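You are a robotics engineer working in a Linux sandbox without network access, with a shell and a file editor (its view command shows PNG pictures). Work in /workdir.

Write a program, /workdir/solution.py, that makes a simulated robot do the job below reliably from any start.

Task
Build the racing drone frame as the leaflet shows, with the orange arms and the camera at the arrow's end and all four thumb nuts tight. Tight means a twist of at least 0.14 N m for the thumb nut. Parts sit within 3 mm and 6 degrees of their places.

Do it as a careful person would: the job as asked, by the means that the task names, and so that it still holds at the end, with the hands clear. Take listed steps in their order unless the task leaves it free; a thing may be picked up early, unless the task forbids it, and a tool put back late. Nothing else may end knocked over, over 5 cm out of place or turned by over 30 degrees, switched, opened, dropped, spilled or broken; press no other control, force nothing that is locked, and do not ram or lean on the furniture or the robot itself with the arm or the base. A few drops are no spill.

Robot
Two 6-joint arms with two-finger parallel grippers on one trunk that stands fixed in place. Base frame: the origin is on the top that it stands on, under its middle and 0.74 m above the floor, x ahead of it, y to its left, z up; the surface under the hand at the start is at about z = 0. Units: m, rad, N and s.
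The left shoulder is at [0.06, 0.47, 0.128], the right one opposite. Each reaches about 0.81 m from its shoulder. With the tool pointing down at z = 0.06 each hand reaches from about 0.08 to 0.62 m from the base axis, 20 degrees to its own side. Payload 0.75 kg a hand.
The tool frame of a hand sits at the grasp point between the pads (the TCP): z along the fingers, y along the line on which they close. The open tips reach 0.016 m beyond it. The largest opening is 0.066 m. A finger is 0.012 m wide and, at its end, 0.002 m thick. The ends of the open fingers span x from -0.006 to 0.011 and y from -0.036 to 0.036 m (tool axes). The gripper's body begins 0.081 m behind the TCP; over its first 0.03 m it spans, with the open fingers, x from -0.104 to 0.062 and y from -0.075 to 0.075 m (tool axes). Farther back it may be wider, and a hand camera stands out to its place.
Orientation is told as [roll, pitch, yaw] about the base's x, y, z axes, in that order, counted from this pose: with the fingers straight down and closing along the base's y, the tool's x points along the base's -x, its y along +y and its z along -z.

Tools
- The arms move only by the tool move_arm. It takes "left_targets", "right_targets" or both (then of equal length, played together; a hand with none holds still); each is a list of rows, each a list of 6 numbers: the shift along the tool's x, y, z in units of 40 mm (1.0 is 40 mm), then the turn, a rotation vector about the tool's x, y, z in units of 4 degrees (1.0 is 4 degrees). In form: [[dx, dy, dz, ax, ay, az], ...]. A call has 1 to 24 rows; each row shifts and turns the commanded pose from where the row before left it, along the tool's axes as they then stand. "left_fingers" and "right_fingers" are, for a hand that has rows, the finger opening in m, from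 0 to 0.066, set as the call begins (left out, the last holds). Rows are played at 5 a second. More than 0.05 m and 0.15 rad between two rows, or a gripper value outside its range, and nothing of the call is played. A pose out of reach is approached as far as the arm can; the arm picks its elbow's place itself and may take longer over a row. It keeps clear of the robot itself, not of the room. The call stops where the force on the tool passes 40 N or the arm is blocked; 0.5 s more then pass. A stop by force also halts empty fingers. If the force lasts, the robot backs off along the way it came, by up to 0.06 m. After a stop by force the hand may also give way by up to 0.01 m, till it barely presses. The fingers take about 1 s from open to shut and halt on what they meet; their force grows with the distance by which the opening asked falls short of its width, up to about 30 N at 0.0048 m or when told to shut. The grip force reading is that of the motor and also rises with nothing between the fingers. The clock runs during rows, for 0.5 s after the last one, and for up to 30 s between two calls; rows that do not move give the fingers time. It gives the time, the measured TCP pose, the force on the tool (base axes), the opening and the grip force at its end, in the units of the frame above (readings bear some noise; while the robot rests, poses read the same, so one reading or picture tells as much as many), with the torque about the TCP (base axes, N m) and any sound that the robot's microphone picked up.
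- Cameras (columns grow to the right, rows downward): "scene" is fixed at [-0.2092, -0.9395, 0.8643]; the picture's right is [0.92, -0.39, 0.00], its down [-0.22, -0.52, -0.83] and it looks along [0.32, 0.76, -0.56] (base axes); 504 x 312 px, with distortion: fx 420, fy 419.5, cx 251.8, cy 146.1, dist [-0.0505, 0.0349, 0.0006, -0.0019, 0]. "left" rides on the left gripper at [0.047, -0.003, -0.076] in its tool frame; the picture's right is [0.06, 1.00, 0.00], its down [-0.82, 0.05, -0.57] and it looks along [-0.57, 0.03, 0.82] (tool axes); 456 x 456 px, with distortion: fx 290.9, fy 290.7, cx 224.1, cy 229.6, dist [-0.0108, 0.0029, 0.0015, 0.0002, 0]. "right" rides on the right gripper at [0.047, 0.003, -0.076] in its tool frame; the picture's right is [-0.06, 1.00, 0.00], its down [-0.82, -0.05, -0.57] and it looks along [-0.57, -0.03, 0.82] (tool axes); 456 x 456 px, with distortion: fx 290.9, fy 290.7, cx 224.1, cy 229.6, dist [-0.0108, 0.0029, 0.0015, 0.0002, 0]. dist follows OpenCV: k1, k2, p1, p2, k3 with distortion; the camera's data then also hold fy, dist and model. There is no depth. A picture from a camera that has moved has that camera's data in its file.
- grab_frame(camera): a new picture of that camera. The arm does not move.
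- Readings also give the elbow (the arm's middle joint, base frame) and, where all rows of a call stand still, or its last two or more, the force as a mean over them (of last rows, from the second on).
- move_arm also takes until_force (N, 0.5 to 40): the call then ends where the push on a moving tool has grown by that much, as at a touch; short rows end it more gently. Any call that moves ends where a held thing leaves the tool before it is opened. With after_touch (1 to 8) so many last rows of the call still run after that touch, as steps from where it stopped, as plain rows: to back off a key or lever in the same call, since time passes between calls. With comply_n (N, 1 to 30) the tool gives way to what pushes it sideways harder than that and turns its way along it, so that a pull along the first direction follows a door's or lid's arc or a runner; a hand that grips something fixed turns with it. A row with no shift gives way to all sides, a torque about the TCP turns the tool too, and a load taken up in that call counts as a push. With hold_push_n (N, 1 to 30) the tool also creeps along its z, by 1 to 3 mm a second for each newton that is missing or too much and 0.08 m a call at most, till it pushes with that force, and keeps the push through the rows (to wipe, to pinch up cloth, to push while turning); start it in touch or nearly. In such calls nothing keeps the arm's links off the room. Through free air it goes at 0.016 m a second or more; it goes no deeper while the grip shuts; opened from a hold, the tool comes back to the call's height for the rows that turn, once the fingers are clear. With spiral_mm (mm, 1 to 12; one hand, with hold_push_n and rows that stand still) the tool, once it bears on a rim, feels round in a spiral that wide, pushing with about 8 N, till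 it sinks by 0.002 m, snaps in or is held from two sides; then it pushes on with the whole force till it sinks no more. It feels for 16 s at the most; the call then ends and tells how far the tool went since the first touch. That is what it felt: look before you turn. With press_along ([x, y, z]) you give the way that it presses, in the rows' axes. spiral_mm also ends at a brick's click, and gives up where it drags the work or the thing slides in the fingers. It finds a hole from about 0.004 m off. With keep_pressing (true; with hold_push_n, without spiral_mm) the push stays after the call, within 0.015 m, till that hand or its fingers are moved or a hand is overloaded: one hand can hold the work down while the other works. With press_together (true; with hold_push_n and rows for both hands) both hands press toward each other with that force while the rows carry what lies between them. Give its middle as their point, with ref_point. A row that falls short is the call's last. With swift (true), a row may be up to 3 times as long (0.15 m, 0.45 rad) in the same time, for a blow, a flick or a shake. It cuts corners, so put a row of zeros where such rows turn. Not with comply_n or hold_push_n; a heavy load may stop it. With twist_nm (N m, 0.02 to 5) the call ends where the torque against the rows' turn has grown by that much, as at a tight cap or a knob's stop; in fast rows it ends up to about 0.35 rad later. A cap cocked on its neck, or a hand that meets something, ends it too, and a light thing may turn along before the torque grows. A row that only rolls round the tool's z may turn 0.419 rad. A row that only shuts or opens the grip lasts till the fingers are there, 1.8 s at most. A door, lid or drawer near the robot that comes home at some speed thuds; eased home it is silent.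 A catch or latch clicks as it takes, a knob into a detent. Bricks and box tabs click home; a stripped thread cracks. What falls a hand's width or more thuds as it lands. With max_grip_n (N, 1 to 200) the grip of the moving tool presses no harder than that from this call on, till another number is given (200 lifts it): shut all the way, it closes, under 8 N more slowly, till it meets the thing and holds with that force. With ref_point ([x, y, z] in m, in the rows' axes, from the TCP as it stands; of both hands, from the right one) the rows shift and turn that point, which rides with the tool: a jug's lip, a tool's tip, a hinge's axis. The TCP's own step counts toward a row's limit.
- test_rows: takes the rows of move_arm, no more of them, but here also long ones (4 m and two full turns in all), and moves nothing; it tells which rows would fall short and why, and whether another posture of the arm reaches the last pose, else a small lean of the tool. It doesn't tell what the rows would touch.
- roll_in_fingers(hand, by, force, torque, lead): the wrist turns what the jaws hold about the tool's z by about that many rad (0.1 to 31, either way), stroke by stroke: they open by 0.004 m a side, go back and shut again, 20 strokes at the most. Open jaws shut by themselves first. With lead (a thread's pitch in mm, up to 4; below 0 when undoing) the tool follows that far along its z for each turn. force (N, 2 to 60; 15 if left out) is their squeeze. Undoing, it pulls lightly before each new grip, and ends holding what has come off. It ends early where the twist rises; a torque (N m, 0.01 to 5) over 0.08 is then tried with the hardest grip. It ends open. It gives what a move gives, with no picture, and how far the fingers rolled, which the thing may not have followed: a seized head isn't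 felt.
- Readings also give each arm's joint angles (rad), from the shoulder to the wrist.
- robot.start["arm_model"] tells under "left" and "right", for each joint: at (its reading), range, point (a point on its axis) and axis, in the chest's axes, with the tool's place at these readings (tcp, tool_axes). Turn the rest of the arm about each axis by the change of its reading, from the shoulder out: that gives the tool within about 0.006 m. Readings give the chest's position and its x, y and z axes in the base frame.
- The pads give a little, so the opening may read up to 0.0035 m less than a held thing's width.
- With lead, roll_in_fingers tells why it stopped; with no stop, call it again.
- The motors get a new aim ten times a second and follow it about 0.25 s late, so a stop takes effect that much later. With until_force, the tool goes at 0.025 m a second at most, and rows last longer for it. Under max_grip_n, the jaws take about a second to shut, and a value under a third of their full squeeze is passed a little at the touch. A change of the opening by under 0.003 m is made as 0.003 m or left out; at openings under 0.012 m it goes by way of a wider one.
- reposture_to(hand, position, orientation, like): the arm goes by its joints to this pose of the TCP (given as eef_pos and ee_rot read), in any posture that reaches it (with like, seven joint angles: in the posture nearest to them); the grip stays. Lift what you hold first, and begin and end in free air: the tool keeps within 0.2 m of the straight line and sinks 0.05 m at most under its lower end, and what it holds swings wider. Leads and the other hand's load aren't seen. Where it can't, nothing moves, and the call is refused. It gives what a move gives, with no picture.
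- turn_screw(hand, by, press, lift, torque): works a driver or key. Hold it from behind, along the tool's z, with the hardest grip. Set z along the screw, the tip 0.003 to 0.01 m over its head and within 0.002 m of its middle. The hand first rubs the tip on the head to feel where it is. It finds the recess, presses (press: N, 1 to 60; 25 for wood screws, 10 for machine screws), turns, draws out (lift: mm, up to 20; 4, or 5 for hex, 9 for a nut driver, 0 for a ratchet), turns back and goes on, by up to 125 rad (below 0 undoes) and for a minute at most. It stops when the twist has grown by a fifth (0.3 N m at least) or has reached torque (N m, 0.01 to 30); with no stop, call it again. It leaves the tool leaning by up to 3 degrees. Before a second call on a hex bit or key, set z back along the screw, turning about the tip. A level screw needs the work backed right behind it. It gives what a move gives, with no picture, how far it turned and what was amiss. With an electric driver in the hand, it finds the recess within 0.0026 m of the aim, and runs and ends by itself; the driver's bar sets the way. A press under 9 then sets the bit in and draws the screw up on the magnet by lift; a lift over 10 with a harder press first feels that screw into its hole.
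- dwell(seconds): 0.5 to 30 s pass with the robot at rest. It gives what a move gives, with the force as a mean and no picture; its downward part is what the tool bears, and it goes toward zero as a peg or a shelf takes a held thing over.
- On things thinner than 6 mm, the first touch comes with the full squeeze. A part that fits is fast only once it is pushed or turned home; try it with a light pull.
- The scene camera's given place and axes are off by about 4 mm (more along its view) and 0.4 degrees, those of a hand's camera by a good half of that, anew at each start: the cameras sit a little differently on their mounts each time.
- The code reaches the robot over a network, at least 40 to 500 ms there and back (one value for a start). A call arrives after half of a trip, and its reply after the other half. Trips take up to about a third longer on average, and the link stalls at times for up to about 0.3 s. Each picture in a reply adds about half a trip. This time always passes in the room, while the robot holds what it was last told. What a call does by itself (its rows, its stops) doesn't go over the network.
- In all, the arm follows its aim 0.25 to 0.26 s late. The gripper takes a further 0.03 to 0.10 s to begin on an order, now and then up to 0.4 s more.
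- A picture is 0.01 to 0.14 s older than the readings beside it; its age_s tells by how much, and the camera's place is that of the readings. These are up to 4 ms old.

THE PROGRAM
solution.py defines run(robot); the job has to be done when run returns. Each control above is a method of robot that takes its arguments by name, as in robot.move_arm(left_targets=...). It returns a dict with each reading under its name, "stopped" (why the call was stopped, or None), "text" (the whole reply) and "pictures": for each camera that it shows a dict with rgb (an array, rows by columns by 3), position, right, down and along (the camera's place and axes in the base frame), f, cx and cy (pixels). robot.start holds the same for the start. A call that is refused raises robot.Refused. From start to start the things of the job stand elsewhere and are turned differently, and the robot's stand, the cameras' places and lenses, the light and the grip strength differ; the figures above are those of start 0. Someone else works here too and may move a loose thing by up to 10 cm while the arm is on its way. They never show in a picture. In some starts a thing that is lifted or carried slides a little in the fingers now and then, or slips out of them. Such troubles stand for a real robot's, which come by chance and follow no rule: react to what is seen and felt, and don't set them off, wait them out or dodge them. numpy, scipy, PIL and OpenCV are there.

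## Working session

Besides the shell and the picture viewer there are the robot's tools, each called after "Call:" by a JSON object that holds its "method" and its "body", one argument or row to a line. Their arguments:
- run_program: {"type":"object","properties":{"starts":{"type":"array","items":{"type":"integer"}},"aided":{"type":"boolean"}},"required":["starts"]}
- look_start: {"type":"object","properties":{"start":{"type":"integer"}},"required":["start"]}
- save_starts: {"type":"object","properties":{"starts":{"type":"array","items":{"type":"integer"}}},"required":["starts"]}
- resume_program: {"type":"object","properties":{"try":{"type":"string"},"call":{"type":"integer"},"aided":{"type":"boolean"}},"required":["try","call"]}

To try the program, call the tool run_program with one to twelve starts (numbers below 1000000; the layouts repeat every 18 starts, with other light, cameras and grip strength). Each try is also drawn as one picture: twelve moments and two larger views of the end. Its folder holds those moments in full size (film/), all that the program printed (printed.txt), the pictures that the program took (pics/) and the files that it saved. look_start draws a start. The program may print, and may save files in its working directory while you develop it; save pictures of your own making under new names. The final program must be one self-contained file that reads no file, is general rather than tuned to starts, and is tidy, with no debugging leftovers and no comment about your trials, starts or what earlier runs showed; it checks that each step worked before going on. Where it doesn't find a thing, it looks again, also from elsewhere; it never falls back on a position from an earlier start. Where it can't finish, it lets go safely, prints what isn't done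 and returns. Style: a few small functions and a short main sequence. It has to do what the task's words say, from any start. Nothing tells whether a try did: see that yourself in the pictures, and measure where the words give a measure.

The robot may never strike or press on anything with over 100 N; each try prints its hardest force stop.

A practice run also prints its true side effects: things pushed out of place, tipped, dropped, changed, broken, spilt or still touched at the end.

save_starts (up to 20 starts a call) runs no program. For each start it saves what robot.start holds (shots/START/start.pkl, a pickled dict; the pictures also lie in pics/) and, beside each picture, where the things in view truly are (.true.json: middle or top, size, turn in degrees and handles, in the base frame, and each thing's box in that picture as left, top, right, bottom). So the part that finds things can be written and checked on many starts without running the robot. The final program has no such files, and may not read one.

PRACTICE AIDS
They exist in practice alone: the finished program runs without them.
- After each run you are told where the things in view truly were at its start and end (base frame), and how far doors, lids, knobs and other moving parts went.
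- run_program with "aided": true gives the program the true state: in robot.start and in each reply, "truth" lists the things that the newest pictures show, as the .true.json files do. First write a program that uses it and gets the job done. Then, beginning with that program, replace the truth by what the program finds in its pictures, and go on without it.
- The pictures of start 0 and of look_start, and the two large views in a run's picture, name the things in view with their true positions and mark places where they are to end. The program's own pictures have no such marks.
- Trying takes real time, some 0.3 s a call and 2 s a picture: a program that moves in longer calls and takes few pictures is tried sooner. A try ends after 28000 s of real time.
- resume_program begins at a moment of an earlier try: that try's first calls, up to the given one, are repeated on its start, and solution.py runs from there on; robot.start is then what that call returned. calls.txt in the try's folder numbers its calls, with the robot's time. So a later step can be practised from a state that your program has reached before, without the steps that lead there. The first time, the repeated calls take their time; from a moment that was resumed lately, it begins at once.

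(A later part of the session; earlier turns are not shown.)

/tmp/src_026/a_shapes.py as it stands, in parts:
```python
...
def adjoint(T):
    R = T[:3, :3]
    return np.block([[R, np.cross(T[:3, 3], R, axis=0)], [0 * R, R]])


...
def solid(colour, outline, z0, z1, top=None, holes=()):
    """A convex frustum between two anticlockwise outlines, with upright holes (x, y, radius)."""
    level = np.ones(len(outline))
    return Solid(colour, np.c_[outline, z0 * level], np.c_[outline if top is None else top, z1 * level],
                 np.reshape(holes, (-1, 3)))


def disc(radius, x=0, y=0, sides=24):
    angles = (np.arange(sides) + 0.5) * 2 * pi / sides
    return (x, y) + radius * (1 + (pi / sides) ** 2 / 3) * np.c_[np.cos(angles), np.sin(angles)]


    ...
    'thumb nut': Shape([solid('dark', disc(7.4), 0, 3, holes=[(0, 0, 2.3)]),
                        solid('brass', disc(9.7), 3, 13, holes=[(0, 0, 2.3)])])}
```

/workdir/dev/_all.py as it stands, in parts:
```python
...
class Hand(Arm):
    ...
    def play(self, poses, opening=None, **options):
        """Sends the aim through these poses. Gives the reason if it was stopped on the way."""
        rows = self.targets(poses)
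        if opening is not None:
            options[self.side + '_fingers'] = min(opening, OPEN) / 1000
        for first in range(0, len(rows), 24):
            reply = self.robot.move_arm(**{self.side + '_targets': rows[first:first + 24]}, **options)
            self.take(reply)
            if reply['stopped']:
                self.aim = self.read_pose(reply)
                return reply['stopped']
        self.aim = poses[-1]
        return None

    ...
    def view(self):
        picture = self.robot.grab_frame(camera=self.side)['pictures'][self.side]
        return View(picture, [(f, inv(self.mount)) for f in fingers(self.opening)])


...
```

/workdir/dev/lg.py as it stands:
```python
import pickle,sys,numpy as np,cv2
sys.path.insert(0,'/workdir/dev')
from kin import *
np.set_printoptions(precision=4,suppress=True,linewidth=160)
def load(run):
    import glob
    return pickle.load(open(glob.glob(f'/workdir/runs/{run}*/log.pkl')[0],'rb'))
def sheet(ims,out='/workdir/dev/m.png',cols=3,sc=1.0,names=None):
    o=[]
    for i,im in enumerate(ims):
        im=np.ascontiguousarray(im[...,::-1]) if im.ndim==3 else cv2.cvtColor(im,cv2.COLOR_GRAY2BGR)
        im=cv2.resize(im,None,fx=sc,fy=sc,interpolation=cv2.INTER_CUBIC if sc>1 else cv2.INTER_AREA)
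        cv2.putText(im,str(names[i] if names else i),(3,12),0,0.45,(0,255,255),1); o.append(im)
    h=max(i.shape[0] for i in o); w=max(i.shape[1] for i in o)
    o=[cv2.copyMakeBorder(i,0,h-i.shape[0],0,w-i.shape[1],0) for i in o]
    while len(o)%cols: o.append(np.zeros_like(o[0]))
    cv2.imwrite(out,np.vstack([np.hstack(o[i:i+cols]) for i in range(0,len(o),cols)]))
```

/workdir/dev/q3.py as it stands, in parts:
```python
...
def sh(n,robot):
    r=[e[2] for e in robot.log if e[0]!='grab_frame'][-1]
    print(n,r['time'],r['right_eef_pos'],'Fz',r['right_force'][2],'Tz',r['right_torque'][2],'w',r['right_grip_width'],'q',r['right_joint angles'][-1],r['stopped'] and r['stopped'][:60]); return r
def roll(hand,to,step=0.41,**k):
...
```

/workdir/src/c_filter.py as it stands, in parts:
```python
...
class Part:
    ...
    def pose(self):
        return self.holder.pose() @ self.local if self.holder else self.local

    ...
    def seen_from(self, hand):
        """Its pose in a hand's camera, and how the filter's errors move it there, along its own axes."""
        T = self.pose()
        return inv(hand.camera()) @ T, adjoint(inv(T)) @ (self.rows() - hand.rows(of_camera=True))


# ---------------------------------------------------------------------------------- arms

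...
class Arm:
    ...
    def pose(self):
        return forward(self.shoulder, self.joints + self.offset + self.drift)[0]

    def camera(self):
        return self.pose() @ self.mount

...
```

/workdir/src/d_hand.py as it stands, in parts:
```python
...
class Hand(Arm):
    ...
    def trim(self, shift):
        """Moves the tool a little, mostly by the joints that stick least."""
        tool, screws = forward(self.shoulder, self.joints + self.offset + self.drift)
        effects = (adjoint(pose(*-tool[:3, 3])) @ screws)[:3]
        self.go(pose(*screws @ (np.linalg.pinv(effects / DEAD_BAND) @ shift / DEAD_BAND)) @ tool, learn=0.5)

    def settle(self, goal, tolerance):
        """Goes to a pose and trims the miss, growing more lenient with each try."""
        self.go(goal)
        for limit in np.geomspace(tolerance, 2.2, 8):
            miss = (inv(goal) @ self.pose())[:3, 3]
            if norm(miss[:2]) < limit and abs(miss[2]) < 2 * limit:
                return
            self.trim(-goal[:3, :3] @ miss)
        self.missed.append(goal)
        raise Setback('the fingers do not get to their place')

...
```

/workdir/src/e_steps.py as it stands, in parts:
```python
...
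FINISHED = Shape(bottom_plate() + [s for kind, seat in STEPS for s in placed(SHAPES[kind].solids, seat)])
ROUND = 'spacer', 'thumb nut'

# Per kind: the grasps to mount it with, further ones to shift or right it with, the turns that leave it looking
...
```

```bash
cd /workdir/dev; export OMP_NUM_THREADS=1 OPENBLAS_NUM_THREADS=1; grep -h "settle\|see" ../runs/027_start124/events.txt | cut -c1-140; grep -h "settle\|see" ../runs/027_start16/events.txt | cut -c1-140 | head -12; python - <<'EOF'
from eng import *
st,L=load('027_start16')
for i in range(30,50):
    n,k,r=L[i]
    if n=='move_arm': print(i+1,np.round(np.array(r['right_eef_pos'])*1e3,1),np.round(r['right_joint angles'],3)[[0,1,3,4,5,6]],r['right_force'],len(k.get('right_targets',[])),r['text'][:r['text'].find('time')][-110:].replace('\n',' '))
    else: print(i+1,n,r['text'][:60] if n!='grab_frame' else '')
EOF
cat rq.py
```

```text
  29      see r spacer#8 0.990 moved -0.2 0.1 -0.2|1 -1 -525
  31      see r spacer#8 0.986 moved 0.5 0.4 0.2|1 -0 8
  36      settle 4 1.889 [ 0.3  0.4 -1.8] [0.   0.01 0.  ]
  39      see r spacer#8 None moved 0.0 -0.0 0.0|-0 -0 -0
  41      see r spacer#8 None moved 0.0 -0.0 -0.0|-0 -0 -0
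  46      see r spacer#8 0.943 moved 2.1 -1.2 0.0|0 -2 -1
  29      see r spacer#8 0.990 moved -0.4 -0.6 -0.7|-2 -5 767
  31      see r spacer#8 0.968 moved -0.5 -0.5 0.4|0 1 25
  41      settle 9 20.031 [  2.4  -5.5 -19.1] [-0.1  -0.01  0.17]
  46      see r spacer#8 0.986 moved -0.2 0.1 -0.2|0 -1 1
  48      see r spacer#8 0.891 moved 0.2 0.0 -0.2|1 -1 2
  58      settle 9 19.580 [  0.5   3.7 -19.2] [ 0.19  0.02 -0.06]
  63      see r spacer#8 0.924 moved -0.2 0.0 -0.5|1 -2 -48
  65      see r spacer#8 0.938 moved 0.8 -0.0 -0.2|1 -3 -6
  75      settle 9 21.108 [  1.4   9.4 -18.8] [ 0.36 -0.09 -0.13]
  80      see r spacer#8 0.768 moved 0.8 -0.1 1.4|-0 -4 4
  82      see r spacer#8 0.761 moved -1.3 0.1 1.4|0 0 3
  92      settle 9 18.627 [ -0.5   0.4 -18.6] [-0.06 -0.03 -0.02]
31 grab_frame 
32 [ 184.9 -406.1   49.1] [ 0.749 -0.131  2.492 -0.199  1.299 -0.309] [1.2, 0.3, 5.2] 1 
33 [ 184.7 -406.4   48.7] [ 0.749 -0.131  2.494 -0.201  1.297 -0.309] [1.4, 0.3, 6.1] 1 
34 [ 184.4 -406.1   48.7] [ 0.745 -0.131  2.494 -0.195  1.295 -0.304] [-0.6, 0.4, 5.2] 2 
35 [ 184.3 -406.2   48.6] [ 0.745 -0.131  2.494 -0.195  1.295 -0.304] [-0.6, 1.3, 5.1] 1 
36 [ 184.2 -406.3   48.5] [ 0.745 -0.131  2.494 -0.195  1.295 -0.304] [-0.5, 0.5, 5.0] 1 
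37 [ 184.1 -406.4   48.4] [ 0.745 -0.131  2.496 -0.195  1.295 -0.304] [-0.8, 0.3, 4.4] 1 
38 [ 184.  -406.5   48.4] [ 0.744 -0.131  2.496 -0.195  1.295 -0.304] [-0.8, 0.8, 4.4] 1 
39 [ 183.9 -406.6   48.3] [ 0.744 -0.129  2.496 -0.195  1.295 -0.304] [-0.9, -0.2, 3.7] 1 
40 [ 183.8 -406.8   48.1] [ 0.744 -0.129  2.496 -0.195  1.295 -0.304] [-1.9, -0.2, 4.4] 1 
41 [ 183.7 -406.9   48.1] [ 0.744 -0.129  2.496 -0.195  1.295 -0.304] [-0.9, 0.2, 3.9] 1 
42 [ 183.7 -406.8   48. ] [ 0.744 -0.129  2.496 -0.195  1.293 -0.304] [-0.5, -0.6, 1.1] 1 
43 [ 201.1 -372.2  101.4] [ 0.831 -0.131  2.285 -0.194  1.541 -0.319] [0.7, 0.1, -7.2] 2 
44 test_rows every row is in reach
45 [ 219.  -378.7  108.2] [ 0.553 -0.103  2.211 -0.03   1.576 -0.056] [-1.7, 0.1, -1.8] 7 
46 grab_frame 
47 [ 201.5 -393.2   73.3] [ 0.534 -0.103  2.349 -0.03   1.431 -0.066] [1.9, 2.1, 5.2] 2 
48 grab_frame 
49 [ 192.1 -402.7   53.3] [ 0.52  -0.082  2.419 -0.037  1.347 -0.072] [0.6, 0.2, 5.0] 1 
50 [ 188.6 -405.4   47.6] [ 0.518 -0.068  2.435 -0.038  1.332 -0.072] [1.4, 0.6, 5.7] 1 
# replay up to a call, printing the go() internals in a range: rq.py RUN lo hi
import sys,pickle,numpy as np,os
D='/workdir/runs/'+sys.argv[1]; lo,hi=map(int,sys.argv[2:4])
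exec(open(D+'/solution.py').read().split('# ---- dev only')[0])
np.set_printoptions(suppress=True,linewidth=200,precision=0)
st,L=pickle.load(open(D+'/log.pkl','rb'))
class Fake:
    class Refused(Exception): pass
    def __init__(s): s.start=st; s.i=0
    def __getattr__(s,name):
        def f(**k):
            n,k0,r=L[s.i]; s.i+=1; assert n==name,(s.i,n,name)
            if s.i>hi: os._exit(0)
            return r
        return f
F=Fake(); _go=Hand.go
def go(s,*t,**k):
    _go(s,*t,**k)
    if F.i>=lo: print(F.i,'err',(s.joints_for(t[-1])-s.joints)*1e3,'lag',s.lag*1e3,'off',s.offset*1e3,'drift',s.drift*1e3,'miss',(inv(t[-1])@s.pose())[:3,3],s.joints_for(t[-1])*1e3,flush=True)
Hand.go=go
run(F)
```

```bash
cd /workdir/dev; export OMP_NUM_THREADS=1 OPENBLAS_NUM_THREADS=1; python rq.py 027_start16 28 36 | cut -c1-220 & python rq.py 027_start124 28 36 | cut -c1-220 > /tmp/o1; wait; cat /tmp/o1; python - <<'EOF'
from eng import *
st,L=load('027_start16')
for i in (26,31,32,35): print(i+1,L[i][0],L[i][2]['stopped'] if 'stopped' in L[i][2] else '',L[i][2]['text'][:900].replace('\n',' ') if i in (26,32) else '')
print(np.round(L[26][1]['right_targets'],2)[-4:])
for run in '027_start16','027_start124':
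    st,L=load(run)
    for i in range(27,36):
        n,k,r=L[i]
        if n=='move_arm': print(i+1,np.round(np.array(r['right_eef_pos'])*1e3,1),np.round(r['right_joint angles'],3)[[0,1,3,4,5,6]],r['right_force'])
EOF
```

```text
27 test_rows None every row is in reach
32 move_arm None 
33 move_arm None time: 146.9 left_eef_pos: [0.2691, 0.4726, 0.256] left_ee_rot: [-0.007, -0.04, -0.009] left_force: [-0.2, 0.3, 0.7] left_torque: [0.01, -0.01, 0.01] left_grip_width: 0.066 left_grasp_force: 0.0 left_joint angles: [-0.019, -0.517, 0.0, 1.962, 0.007, 1.656, -0.028] left_elbow: [-0.036, 0.4679, 0.4181] right_eef_pos: [0.1847, -0.4064, 0.0487] right_ee_rot: [0.021, 0.543, 1.168] right_force: [1.4, 0.3, 6.1] right_torque: [-0.14, 0.16, -0.12] right_grip_width: 0.0232 right_grasp_force: 0.0 right_joint angles: [0.749, -0.131, 0.0, 2.494, -0.201, 1.297, -0.309] right_elbow: [0.075, -0.456, 0.433] right hand out of reach, approached as far as the arm can: row 1 (row 1: the arm would meet the robot's body; short by 0.009 m and 0.052 rad) right joints allow a turn about the tool's z of: [2.618, -0.175] chest position: [-0.0001, 0.0, 0.1282] chest axes: [[1.0, 0.0, 0.0], [0.0, 1.0, 0.0], [0.0, 0.0,
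36 move_arm None 
[[ 0.05 -0.27  0.26  0.1   0.73 -1.59]
 [ 0.    0.    0.    0.   -0.   -0.  ]
 [-1.06 -0.06  1.69  0.   -0.    0.  ]
 [-0.53 -0.03  0.85  0.    0.   -0.  ]]
28 [ 213.9 -393.5   94.1] [ 0.469 -0.11   2.274 -0.007  1.522 -0.089] [0.6, 2.3, 3.8]
30 [ 190.  -397.3   63.6] [ 0.737 -0.133  2.429 -0.171  1.372 -0.286] [7.2, 6.3, -2.7]
32 [ 184.9 -406.1   49.1] [ 0.749 -0.131  2.492 -0.199  1.299 -0.309] [1.2, 0.3, 5.2]
33 [ 184.7 -406.4   48.7] [ 0.749 -0.131  2.494 -0.201  1.297 -0.309] [1.4, 0.3, 6.1]
34 [ 184.4 -406.1   48.7] [ 0.745 -0.131  2.494 -0.195  1.295 -0.304] [-0.6, 0.4, 5.2]
35 [ 184.3 -406.2   48.6] [ 0.745 -0.131  2.494 -0.195  1.295 -0.304] [-0.6, 1.3, 5.1]
36 [ 184.2 -406.3   48.5] [ 0.745 -0.131  2.494 -0.195  1.295 -0.304] [-0.5, 0.5, 5.0]
28 [ 217.6 -401.3   92.3] [ 0.372 -0.11   2.279  0.033  1.511 -0.019] [2.8, 2.1, 3.4]
30 [ 195.8 -420.9   54.9] [ 0.112 -0.115  2.452  0.173  1.34   0.168] [9.4, 0.8, -3.3]
32 [ 185.3 -419.4   35.9] [ 0.129 -0.079  2.508  0.18   1.255  0.173] [1.8, -1.8, 5.2]
33 [ 185.1 -419.4   35. ] [ 0.131 -0.077  2.51   0.18   1.251  0.173] [2.3, -0.4, 5.9]
34 [ 184.  -418.5   33.2] [ 0.134 -0.075  2.517  0.182  1.243  0.173] [2.6, -1.3, 5.5]
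35 [ 183.8 -418.5   33.1] [ 0.134 -0.075  2.517  0.183  1.241  0.173] [1.5, -1.1, 5.5]
36 [ 183.6 -418.5   33. ] [ 0.134 -0.075  2.517  0.183  1.241  0.173] [-0.2, -0.8, 3.6]Traceback (most recent call last):
  File "/workdir/dev/rq.py", line 21, in <module>
    run(F)
    ~~~^^^
  File "<string>", line 1697, in run
  File "<string>", line 1603, in attempt
  File "<string>", line 1636, in place_plate
  File "<string>", line 1629, in clear_site
  File "<string>", line 1617, in park
  File "<string>", line 1289, in carry
  File "<string>", line 1257, in pick
  File "<string>", line 1238, in take_hold
  File "<string>", line 1210, in travel
  File "/workdir/dev/rq.py", line 18, in go
    _go(s,*t,**k)
    ~~~^^^^^^^^^^
  File "<string>", line 633, in go
  File "<string>", line 616, in play
  File "/workdir/dev/rq.py", line 12, in f
    n,k0,r=L[s.i]; s.i+=1; assert n==name,(s.i,n,name)
                                  ^^^^^^^
AssertionError: (27, 'test_rows', 'move_arm')
Traceback (most recent call last):
  File "/workdir/dev/rq.py", line 21, in <module>
    run(F)
    ~~~^^^
  File "<string>", line 1697, in run
  File "<string>", line 1603, in attempt
  File "<string>", line 1636, in place_plate
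  File "<string>", line 1629, in clear_site
  File "<string>", line 1617, in park
  File "<string>", line 1289, in carry
  File "<string>", line 1257, in pick
  File "<string>", line 1238, in take_hold
  File "<string>", line 1210, in travel
  File "/workdir/dev/rq.py", line 18, in go
    _go(s,*t,**k)
    ~~~^^^^^^^^^^
  File "<string>", line 633, in go
  File "<string>", line 616, in play
  File "/workdir/dev/rq.py", line 12, in f
    n,k0,r=L[s.i]; s.i+=1; assert n==name,(s.i,n,name)
                                  ^^^^^^^
AssertionError: (27, 'test_rows', 'move_arm')
```

```bash
cd /workdir; ls runs/027_start16/film | head -20; python - <<'EOF'
import cv2,glob,numpy as np
f=sorted(glob.glob('runs/027_start16/film/*'))
ims=[cv2.imread(x) for x in (f[4],f[6])]; print(ims[0].shape)
cv2.imwrite('dev/m.png',np.hstack(ims))
EOF
```

```text
00_0s.png
01_17s.png
02_45s.png
03_78s.png
04_111s.png
05_146s.png
06_163s.png
07_181s.png
08_202s.png
09_240s.png
10_267s.png
11_288s.png
(400, 640, 3)
```

View /workdir/dev/m.png

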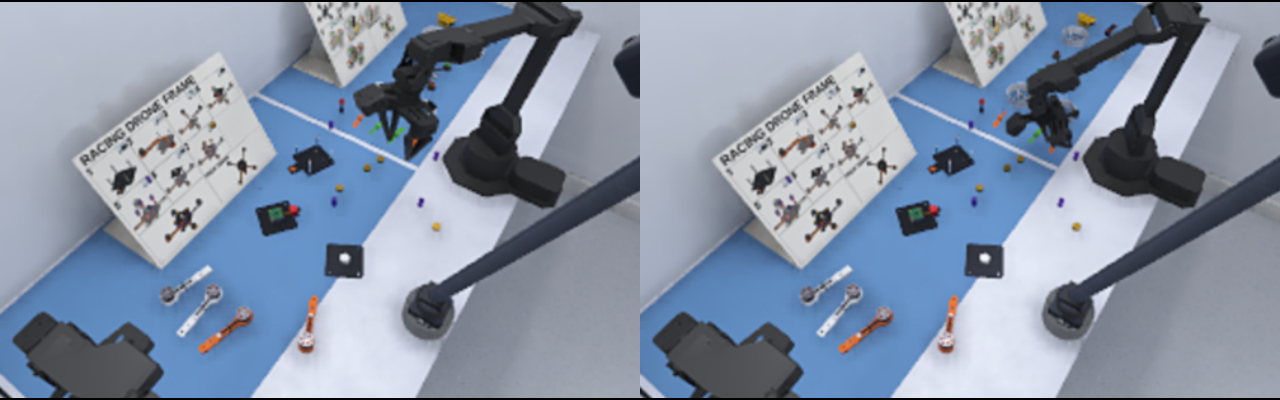

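```bash
cd /workdir; python - <<'EOF'
def sub(f,a,b):
    s=open('src/'+f).read(); assert s.count(a)==1,(f,a,s.count(a)); open('src/'+f,'w').write(s.replace(a,b))
sub('c_filter.py',"""        T = self.pose()
        return inv(hand.camera()) @ T, adjoint(inv(T)) @ (self.rows() - hand.rows(of_camera=True))
""","""        T = self.pose()
        rows = adjoint(inv(T)) @ (self.rows() - hand.rows(of_camera=True))
        rows[5] *= self.kind not in ROUND  # the spin of a round part doesn't show
        return inv(hand.camera()) @ T, rows
""")
sub('e_steps.py',"ROUND = 'spacer', 'thumb nut'\n","")
sub('a_shapes.py',"""                        solid('brass', disc(9.7), 3, 13, holes=[(0, 0, 2.3)])])}
""","""                        solid('brass', disc(9.7), 3, 13, holes=[(0, 0, 2.3)])])}
ROUND = 'spacer', 'thumb nut'
""")
EOF
./mk.sh /tmp/w.py; grep -h "see . \(spacer\|thumb\)" runs/026_start13[1-9]/events.txt | awk '{v=$NF; if (v<0) v=-v; if (v>300) a++; else if (v>100) b++; n++} END {print n,a,b}'
```

```text
1786 solution.py
1152 3 18
```

Call:
{"method": "run_program", "body": {
  "starts": [124,16,34],
  "aided": true
}}

```text
start 124: the program ran to its end; ended at 214 s after 45 calls; force stops 0; side effects: none; picture: runs/028_start124/film.png
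truly, at the start (base frame, m): bottom plate middle [0.445, -0.218, 0.025], turned 157.0 degrees; motor arm middle [0.19, 0.146, 0.021], turned 116.0 degrees; motor arm middle [0.319, 0.255, 0.021], turned -105.0 degrees; motor arm middle [0.39, 0.252, 0.021], turned -90.0 degrees; motor arm middle [0.455, 0.22, 0.021], turned 78.0 degrees; camera deck middle [0.401, -0.036, 0.011], turned -37.0 degrees; top plate middle [0.211, -0.02, 0.008], turned -60.0 degrees; spacer middle [0.176, -0.418, 0.012], turned -36.0 degrees; spacer middle [0.316, -0.14, 0.012], turned 153.0 degrees; spacer middle [0.468, -0.361, 0.012], turned 93.0 degrees; spacer middle [0.14, -0.256, 0.012], turned 77.0 degrees; thumb nut middle [0.079, -0.214, 0.007], turned -154.0 degrees; thumb nut middle [0.293, -0.329, 0.007], turned -129.0 degrees; thumb nut middle [0.329, -0.186, 0.007], turned -129.0 degrees; thumb nut middle [0.306, -0.282, 0.007], turned -104.0 degrees; push-on propeller middle [0.303, -0.435, 0.008], turned -95.0 degrees
truly, at the end (base frame, m): bottom plate middle [0.445, -0.218, 0.025], turned 157.0 degrees; motor arm middle [0.19, 0.146, 0.021], turned 116.0 degrees; motor arm middle [0.319, 0.255, 0.021], turned -105.0 degrees; motor arm middle [0.39, 0.252, 0.021], turned -90.0 degrees; motor arm middle [0.455, 0.22, 0.021], turned 78.0 degrees; camera deck middle [0.401, -0.036, 0.011], turned -37.0 degrees; top plate middle [0.211, -0.02, 0.008], turned -60.0 degrees; spacer middle [0.222, -0.126, 0.012], turned -58.0 degrees; spacer middle [0.316, -0.14, 0.012], turned 153.0 degrees; spacer middle [0.468, -0.361, 0.012], turned 93.0 degrees; spacer middle [0.14, -0.256, 0.012], turned 77.0 degrees; thumb nut middle [0.079, -0.214, 0.007], turned -154.0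 degrees; thumb nut middle [0.293, -0.329, 0.007], turned -129.0 degrees; thumb nut middle [0.329, -0.186, 0.007], turned -129.0 degrees; thumb nut middle [0.306, -0.282, 0.007], turned -104.0 degrees; push-on propeller middle [0.245, -0.435, 0.008], turned -84.0 degrees
test 195 [-0.48 -0.2  -0.85] 31 False 
[ 219.52 -126.03    0.01   -0.     -0.      0.  ]
calls 45 pics 15 real 302 cpu 139

start 16: the program ran to its end; ended at 241 s after 54 calls; force stops 0; side effects: none; picture: runs/028_start16/film.png
truly, at the start (base frame, m): bottom plate middle [0.445, -0.218, 0.025], turned 157.0 degrees; motor arm middle [0.19, 0.146, 0.021], turned 116.0 degrees; motor arm middle [0.319, 0.255, 0.021], turned -105.0 degrees; motor arm middle [0.39, 0.252, 0.021], turned -90.0 degrees; motor arm middle [0.455, 0.22, 0.021], turned 78.0 degrees; camera deck middle [0.401, -0.036, 0.011], turned -37.0 degrees; top plate middle [0.211, -0.02, 0.008], turned -60.0 degrees; spacer middle [0.176, -0.418, 0.012], turned -36.0 degrees; spacer middle [0.316, -0.14, 0.012], turned 153.0 degrees; spacer middle [0.468, -0.361, 0.012], turned 93.0 degrees; spacer middle [0.14, -0.256, 0.012], turned 77.0 degrees; thumb nut middle [0.079, -0.214, 0.007], turned -154.0 degrees; thumb nut middle [0.293, -0.329, 0.007], turned -129.0 degrees; thumb nut middle [0.329, -0.186, 0.007], turned -129.0 degrees; thumb nut middle [0.306, -0.282, 0.007], turned -104.0 degrees; video antenna middle [0.48, -0.435, 0.023], turned -90.0 degrees
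truly, at the end (base frame, m): bottom plate middle [0.445, -0.218, 0.025], turned 157.0 degrees; motor arm middle [0.19, 0.146, 0.021], turned 116.0 degrees; motor arm middle [0.319, 0.255, 0.021], turned -105.0 degrees; motor arm middle [0.39, 0.252, 0.021], turned -90.0 degrees; motor arm middle [0.455, 0.22, 0.021], turned 78.0 degrees; camera deck middle [0.401, -0.036, 0.011], turned -37.0 degrees; top plate middle [0.211, -0.02, 0.008], turned -60.0 degrees; spacer middle [0.223, -0.127, 0.012], turned -58.0 degrees; spacer middle [0.316, -0.14, 0.012], turned 153.0 degrees; spacer middle [0.468, -0.361, 0.012], turned 93.0 degrees; spacer middle [0.14, -0.256, 0.012], turned 77.0 degrees; thumb nut middle [0.079, -0.214, 0.007], turned -154.0 degrees; thumb nut middle [0.293, -0.329, 0.007], turned -129.0 degrees; thumb nut middle [0.329, -0.186, 0.007], turned -129.0 degrees; thumb nut middle [0.306, -0.282, 0.007], turned -104.0 degrees; push-on propeller middle [0.245, -0.435, 0.008], turned -84.0 degrees
test 195 [-0.48 -0.2  -0.85] 31 False 
[ 220.49 -125.81    0.01    0.     -0.      0.  ]
calls 54 pics 18 real 327 cpu 149

start 34: the program ran to its end; ended at 219 s after 47 calls; force stops 0; side effects: none; picture: runs/028_start34/film.png
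truly, at the start (base frame, m): bottom plate middle [0.445, -0.218, 0.025], turned 157.0 degrees; motor arm middle [0.19, 0.146, 0.021], turned 116.0 degrees; motor arm middle [0.319, 0.255, 0.021], turned -105.0 degrees; motor arm middle [0.39, 0.252, 0.021], turned -90.0 degrees; motor arm middle [0.455, 0.22, 0.021], turned 78.0 degrees; camera deck middle [0.401, -0.036, 0.011], turned -37.0 degrees; top plate middle [0.211, -0.02, 0.008], turned -60.0 degrees; spacer middle [0.176, -0.418, 0.012], turned -36.0 degrees; spacer middle [0.316, -0.14, 0.012], turned 153.0 degrees; spacer middle [0.468, -0.361, 0.012], turned 93.0 degrees; spacer middle [0.14, -0.256, 0.012], turned 77.0 degrees; thumb nut middle [0.079, -0.214, 0.007], turned -154.0 degrees; thumb nut middle [0.293, -0.329, 0.007], turned -129.0 degrees; thumb nut middle [0.329, -0.186, 0.007], turned -129.0 degrees; thumb nut middle [0.306, -0.282, 0.007], turned -104.0 degrees; video antenna middle [0.48, -0.435, 0.023], turned -90.0 degrees
truly, at the end (base frame, m): bottom plate middle [0.445, -0.218, 0.025], turned 157.0 degrees; motor arm middle [0.19, 0.146, 0.021], turned 116.0 degrees; motor arm middle [0.319, 0.255, 0.021], turned -105.0 degrees; motor arm middle [0.39, 0.252, 0.021], turned -90.0 degrees; motor arm middle [0.455, 0.22, 0.021], turned 78.0 degrees; camera deck middle [0.401, -0.036, 0.011], turned -37.0 degrees; top plate middle [0.211, -0.02, 0.008], turned -60.0 degrees; spacer middle [0.222, -0.126, 0.012], turned -57.0 degrees; spacer middle [0.316, -0.14, 0.012], turned 153.0 degrees; spacer middle [0.468, -0.361, 0.012], turned 93.0 degrees; spacer middle [0.14, -0.256, 0.012], turned 77.0 degrees; thumb nut middle [0.079, -0.214, 0.007], turned -154.0 degrees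; thumb nut middle [0.293, -0.329, 0.007], turned -129.0 degrees; thumb nut middle [0.329, -0.186, 0.007], turned -129.0 degrees; thumb nut middle [0.306, -0.282, 0.007], turned -104.0 degrees; push-on propeller middle [0.245, -0.435, 0.008], turned -84.0 degrees
test 194 [-0.48 -0.2  -0.85] 31 False 
[ 220.08 -126.24    0.01    0.     -0.      0.  ]
calls 47 pics 16 real 305 cpu 143
```

```bash
cd /workdir; python - <<'EOF'
def sub(f,a,b):
    s=open('src/'+f).read(); assert s.count(a)==1,(f,a,s.count(a)); open('src/'+f,'w').write(s.replace(a,b))
sub('d_hand.py',"""                return
            self.trim(""","""                return
            if norm(miss) > 10:
                break
            self.trim(""")
EOF
cd dev; export OMP_NUM_THREADS=1 OPENBLAS_NUM_THREADS=1; python dry.py 0 2 4 16 7 > /tmp/o1 2>&1 & python dry.py 1 3 15 17 12 > /tmp/o2 2>&1; wait; cat /tmp/o1 /tmp/o2 | cut -c1-250; grep -h "settle" ../runs/026*/events.txt | awk '{c[$3]++} END {for (k in c) printf "%s:%s ", k, c[k]}'; cd ..; ./mk.sh dev/wrap.py; rm -rf /tmp/src_029; cp -r src /tmp/src_029
```

```text
The frame is built and its four thumb nuts are tight.
0 cpu 30 calls 666 rows 2375 pics 203 tests 0 site [220.   15.   -1.6] l:cam l l:top l l:bot l l4 l6 l4 l8 l7 r7 r8 r5 r4 l7 r7 r4 r5 r4 |c2l m0 0.65/4.6 |c3l m1 0.65/4.8 |c1r m3 0.65/4.9 |c0r m2 0.65/5.1
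The frame is built and its four thumb nuts are tight.
2 cpu 33 calls 666 rows 2387 pics 203 tests 0 site [240.   15.    3.1] r:cam r r:top r l:bot l l6 l4 l8 l3 r6 r4 r5 r3 r7 r6 r4 r5 r3 r7 |c1l m3 0.65/4.6 |c0r m2 0.65/4.9 |c2l m0 0.65/4.9 |c3r m1 0.50/5.2
The frame is built and its four thumb nuts are tight.
4 cpu 37 calls 675 rows 2368 pics 208 tests 4 site [220.   15.    1.6] r:spa r r:top r l:bot l l4 l8 l4 l6 l7 r5 r4 r7 r:spa r r4 r6 r5 r4 r7 r4 |c0l m2 0.65/4.6 |c1l m3 0.65/4.8 |c3r m1 0.65/4.9 |c2r m0 0.65/5.1
The frame is built and its four thumb nuts are tight.
16 cpu 24 calls 676 rows 2421 pics 208 tests 1 site [220.  15.   0.] r:top r r:bot r l8 l:ora l l4 l6 l4 r6 r4 r7 r4 r:spa r r5 r6 r4 r7 r4 r5 |c3l m1 0.65/4.6 |c0l m2 0.65/4.8 |c2r m0 0.65/4.9 |c1r m3 0.65/5.1
The frame is built and its four thumb nuts are tight.
7 cpu 23 calls 681 rows 2433 pics 208 tests 0 site [220.  15.   0.] l:cam l r:thu r l:bot l l8 l4 l6 l4 l7 l8 r7 r4 r:spa r r5 l7 r4 r7 r4 r5 |c3l m1 0.65/4.6 |c0l m2 0.65/4.8 |c2r m0 0.65/4.9 |c1r m3 0.65/5.1
The frame is built and its four thumb nuts are tight.
1 cpu 36 calls 701 rows 2443 pics 218 tests 1 site [200.   0.   0.] r:spa r r:spa r l:top l l:bot l l8 l:ora l l4 l6 l:whi l l5 r7 r6 r8 r5 l5 l7 r5 r8 r5 r6 |c3l m1 0.65/4.7 |c2r m0 0.50/4.7 |c0l m2 0.65/4.9 |c1r m3 0.65/4.9
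The frame is built and its four thumb nuts are tight.
3 cpu 36 calls 707 rows 2666 pics 218 tests 2 site [220.   15.    3.1] r:spa r l:spa l r:spa r l:bot l l6 l:ora l l4 l8 l4 l7 l7 r5 r4 r7 l7 r4 l4 r4 r:thu r l6 |c1l m3 0.65/4.6 |c2l m0 0.65/4.8 |c0r m2 0.65/4.9 |c3r m1 0.65/5.1
  missing white arm
The frame is built and its four thumb nuts are tight.
15 cpu 37 calls 683 rows 2485 pics 208 tests 2 site [220.   15.   -1.6] r:spa r l:bot l l4 l6 l4 r:whi r l8 r6 r7 l7 l4 r:spa r r4 r6 r7 r4 r5 r4 |c2l m0 0.65/4.6 |c3l m1 0.65/4.8 |c1r m3 0.65/4.9 |c0r m2 0.65/5.1
The frame is built and its four thumb nuts are tight.
17 cpu 22 calls 667 rows 2380 pics 203 tests 0 site [220.  15.   0.] r:spa r l:bot l l8 l4 l6 l4 l7 r4 r7 r4 r:spa r l4 r6 r4 r7 r4 r5 |c3l m1 0.65/4.6 |c0l m2 0.65/4.8 |c2r m0 0.65/4.9 |c1r m3 0.65/5.1
The frame is built and its four thumb nuts are tight.
12 cpu 23 calls 694 rows 2505 pics 213 tests 2 site [220.   15.   -1.6] r:cam r l:top l l:bot l l4 l:ora l l6 l4 l8 r6 r7 r8 r5 l:spa l l8 l7 r7 r4 r5 r4 |c2l m0 0.50/4.6 |c3l m1 0.65/4.8 |c1r m3 0.50/4.9 |c0r m2 0.65/5.1
1:291 2:279 3:143 4:50 5:5 9:8 1778 solution.py
```

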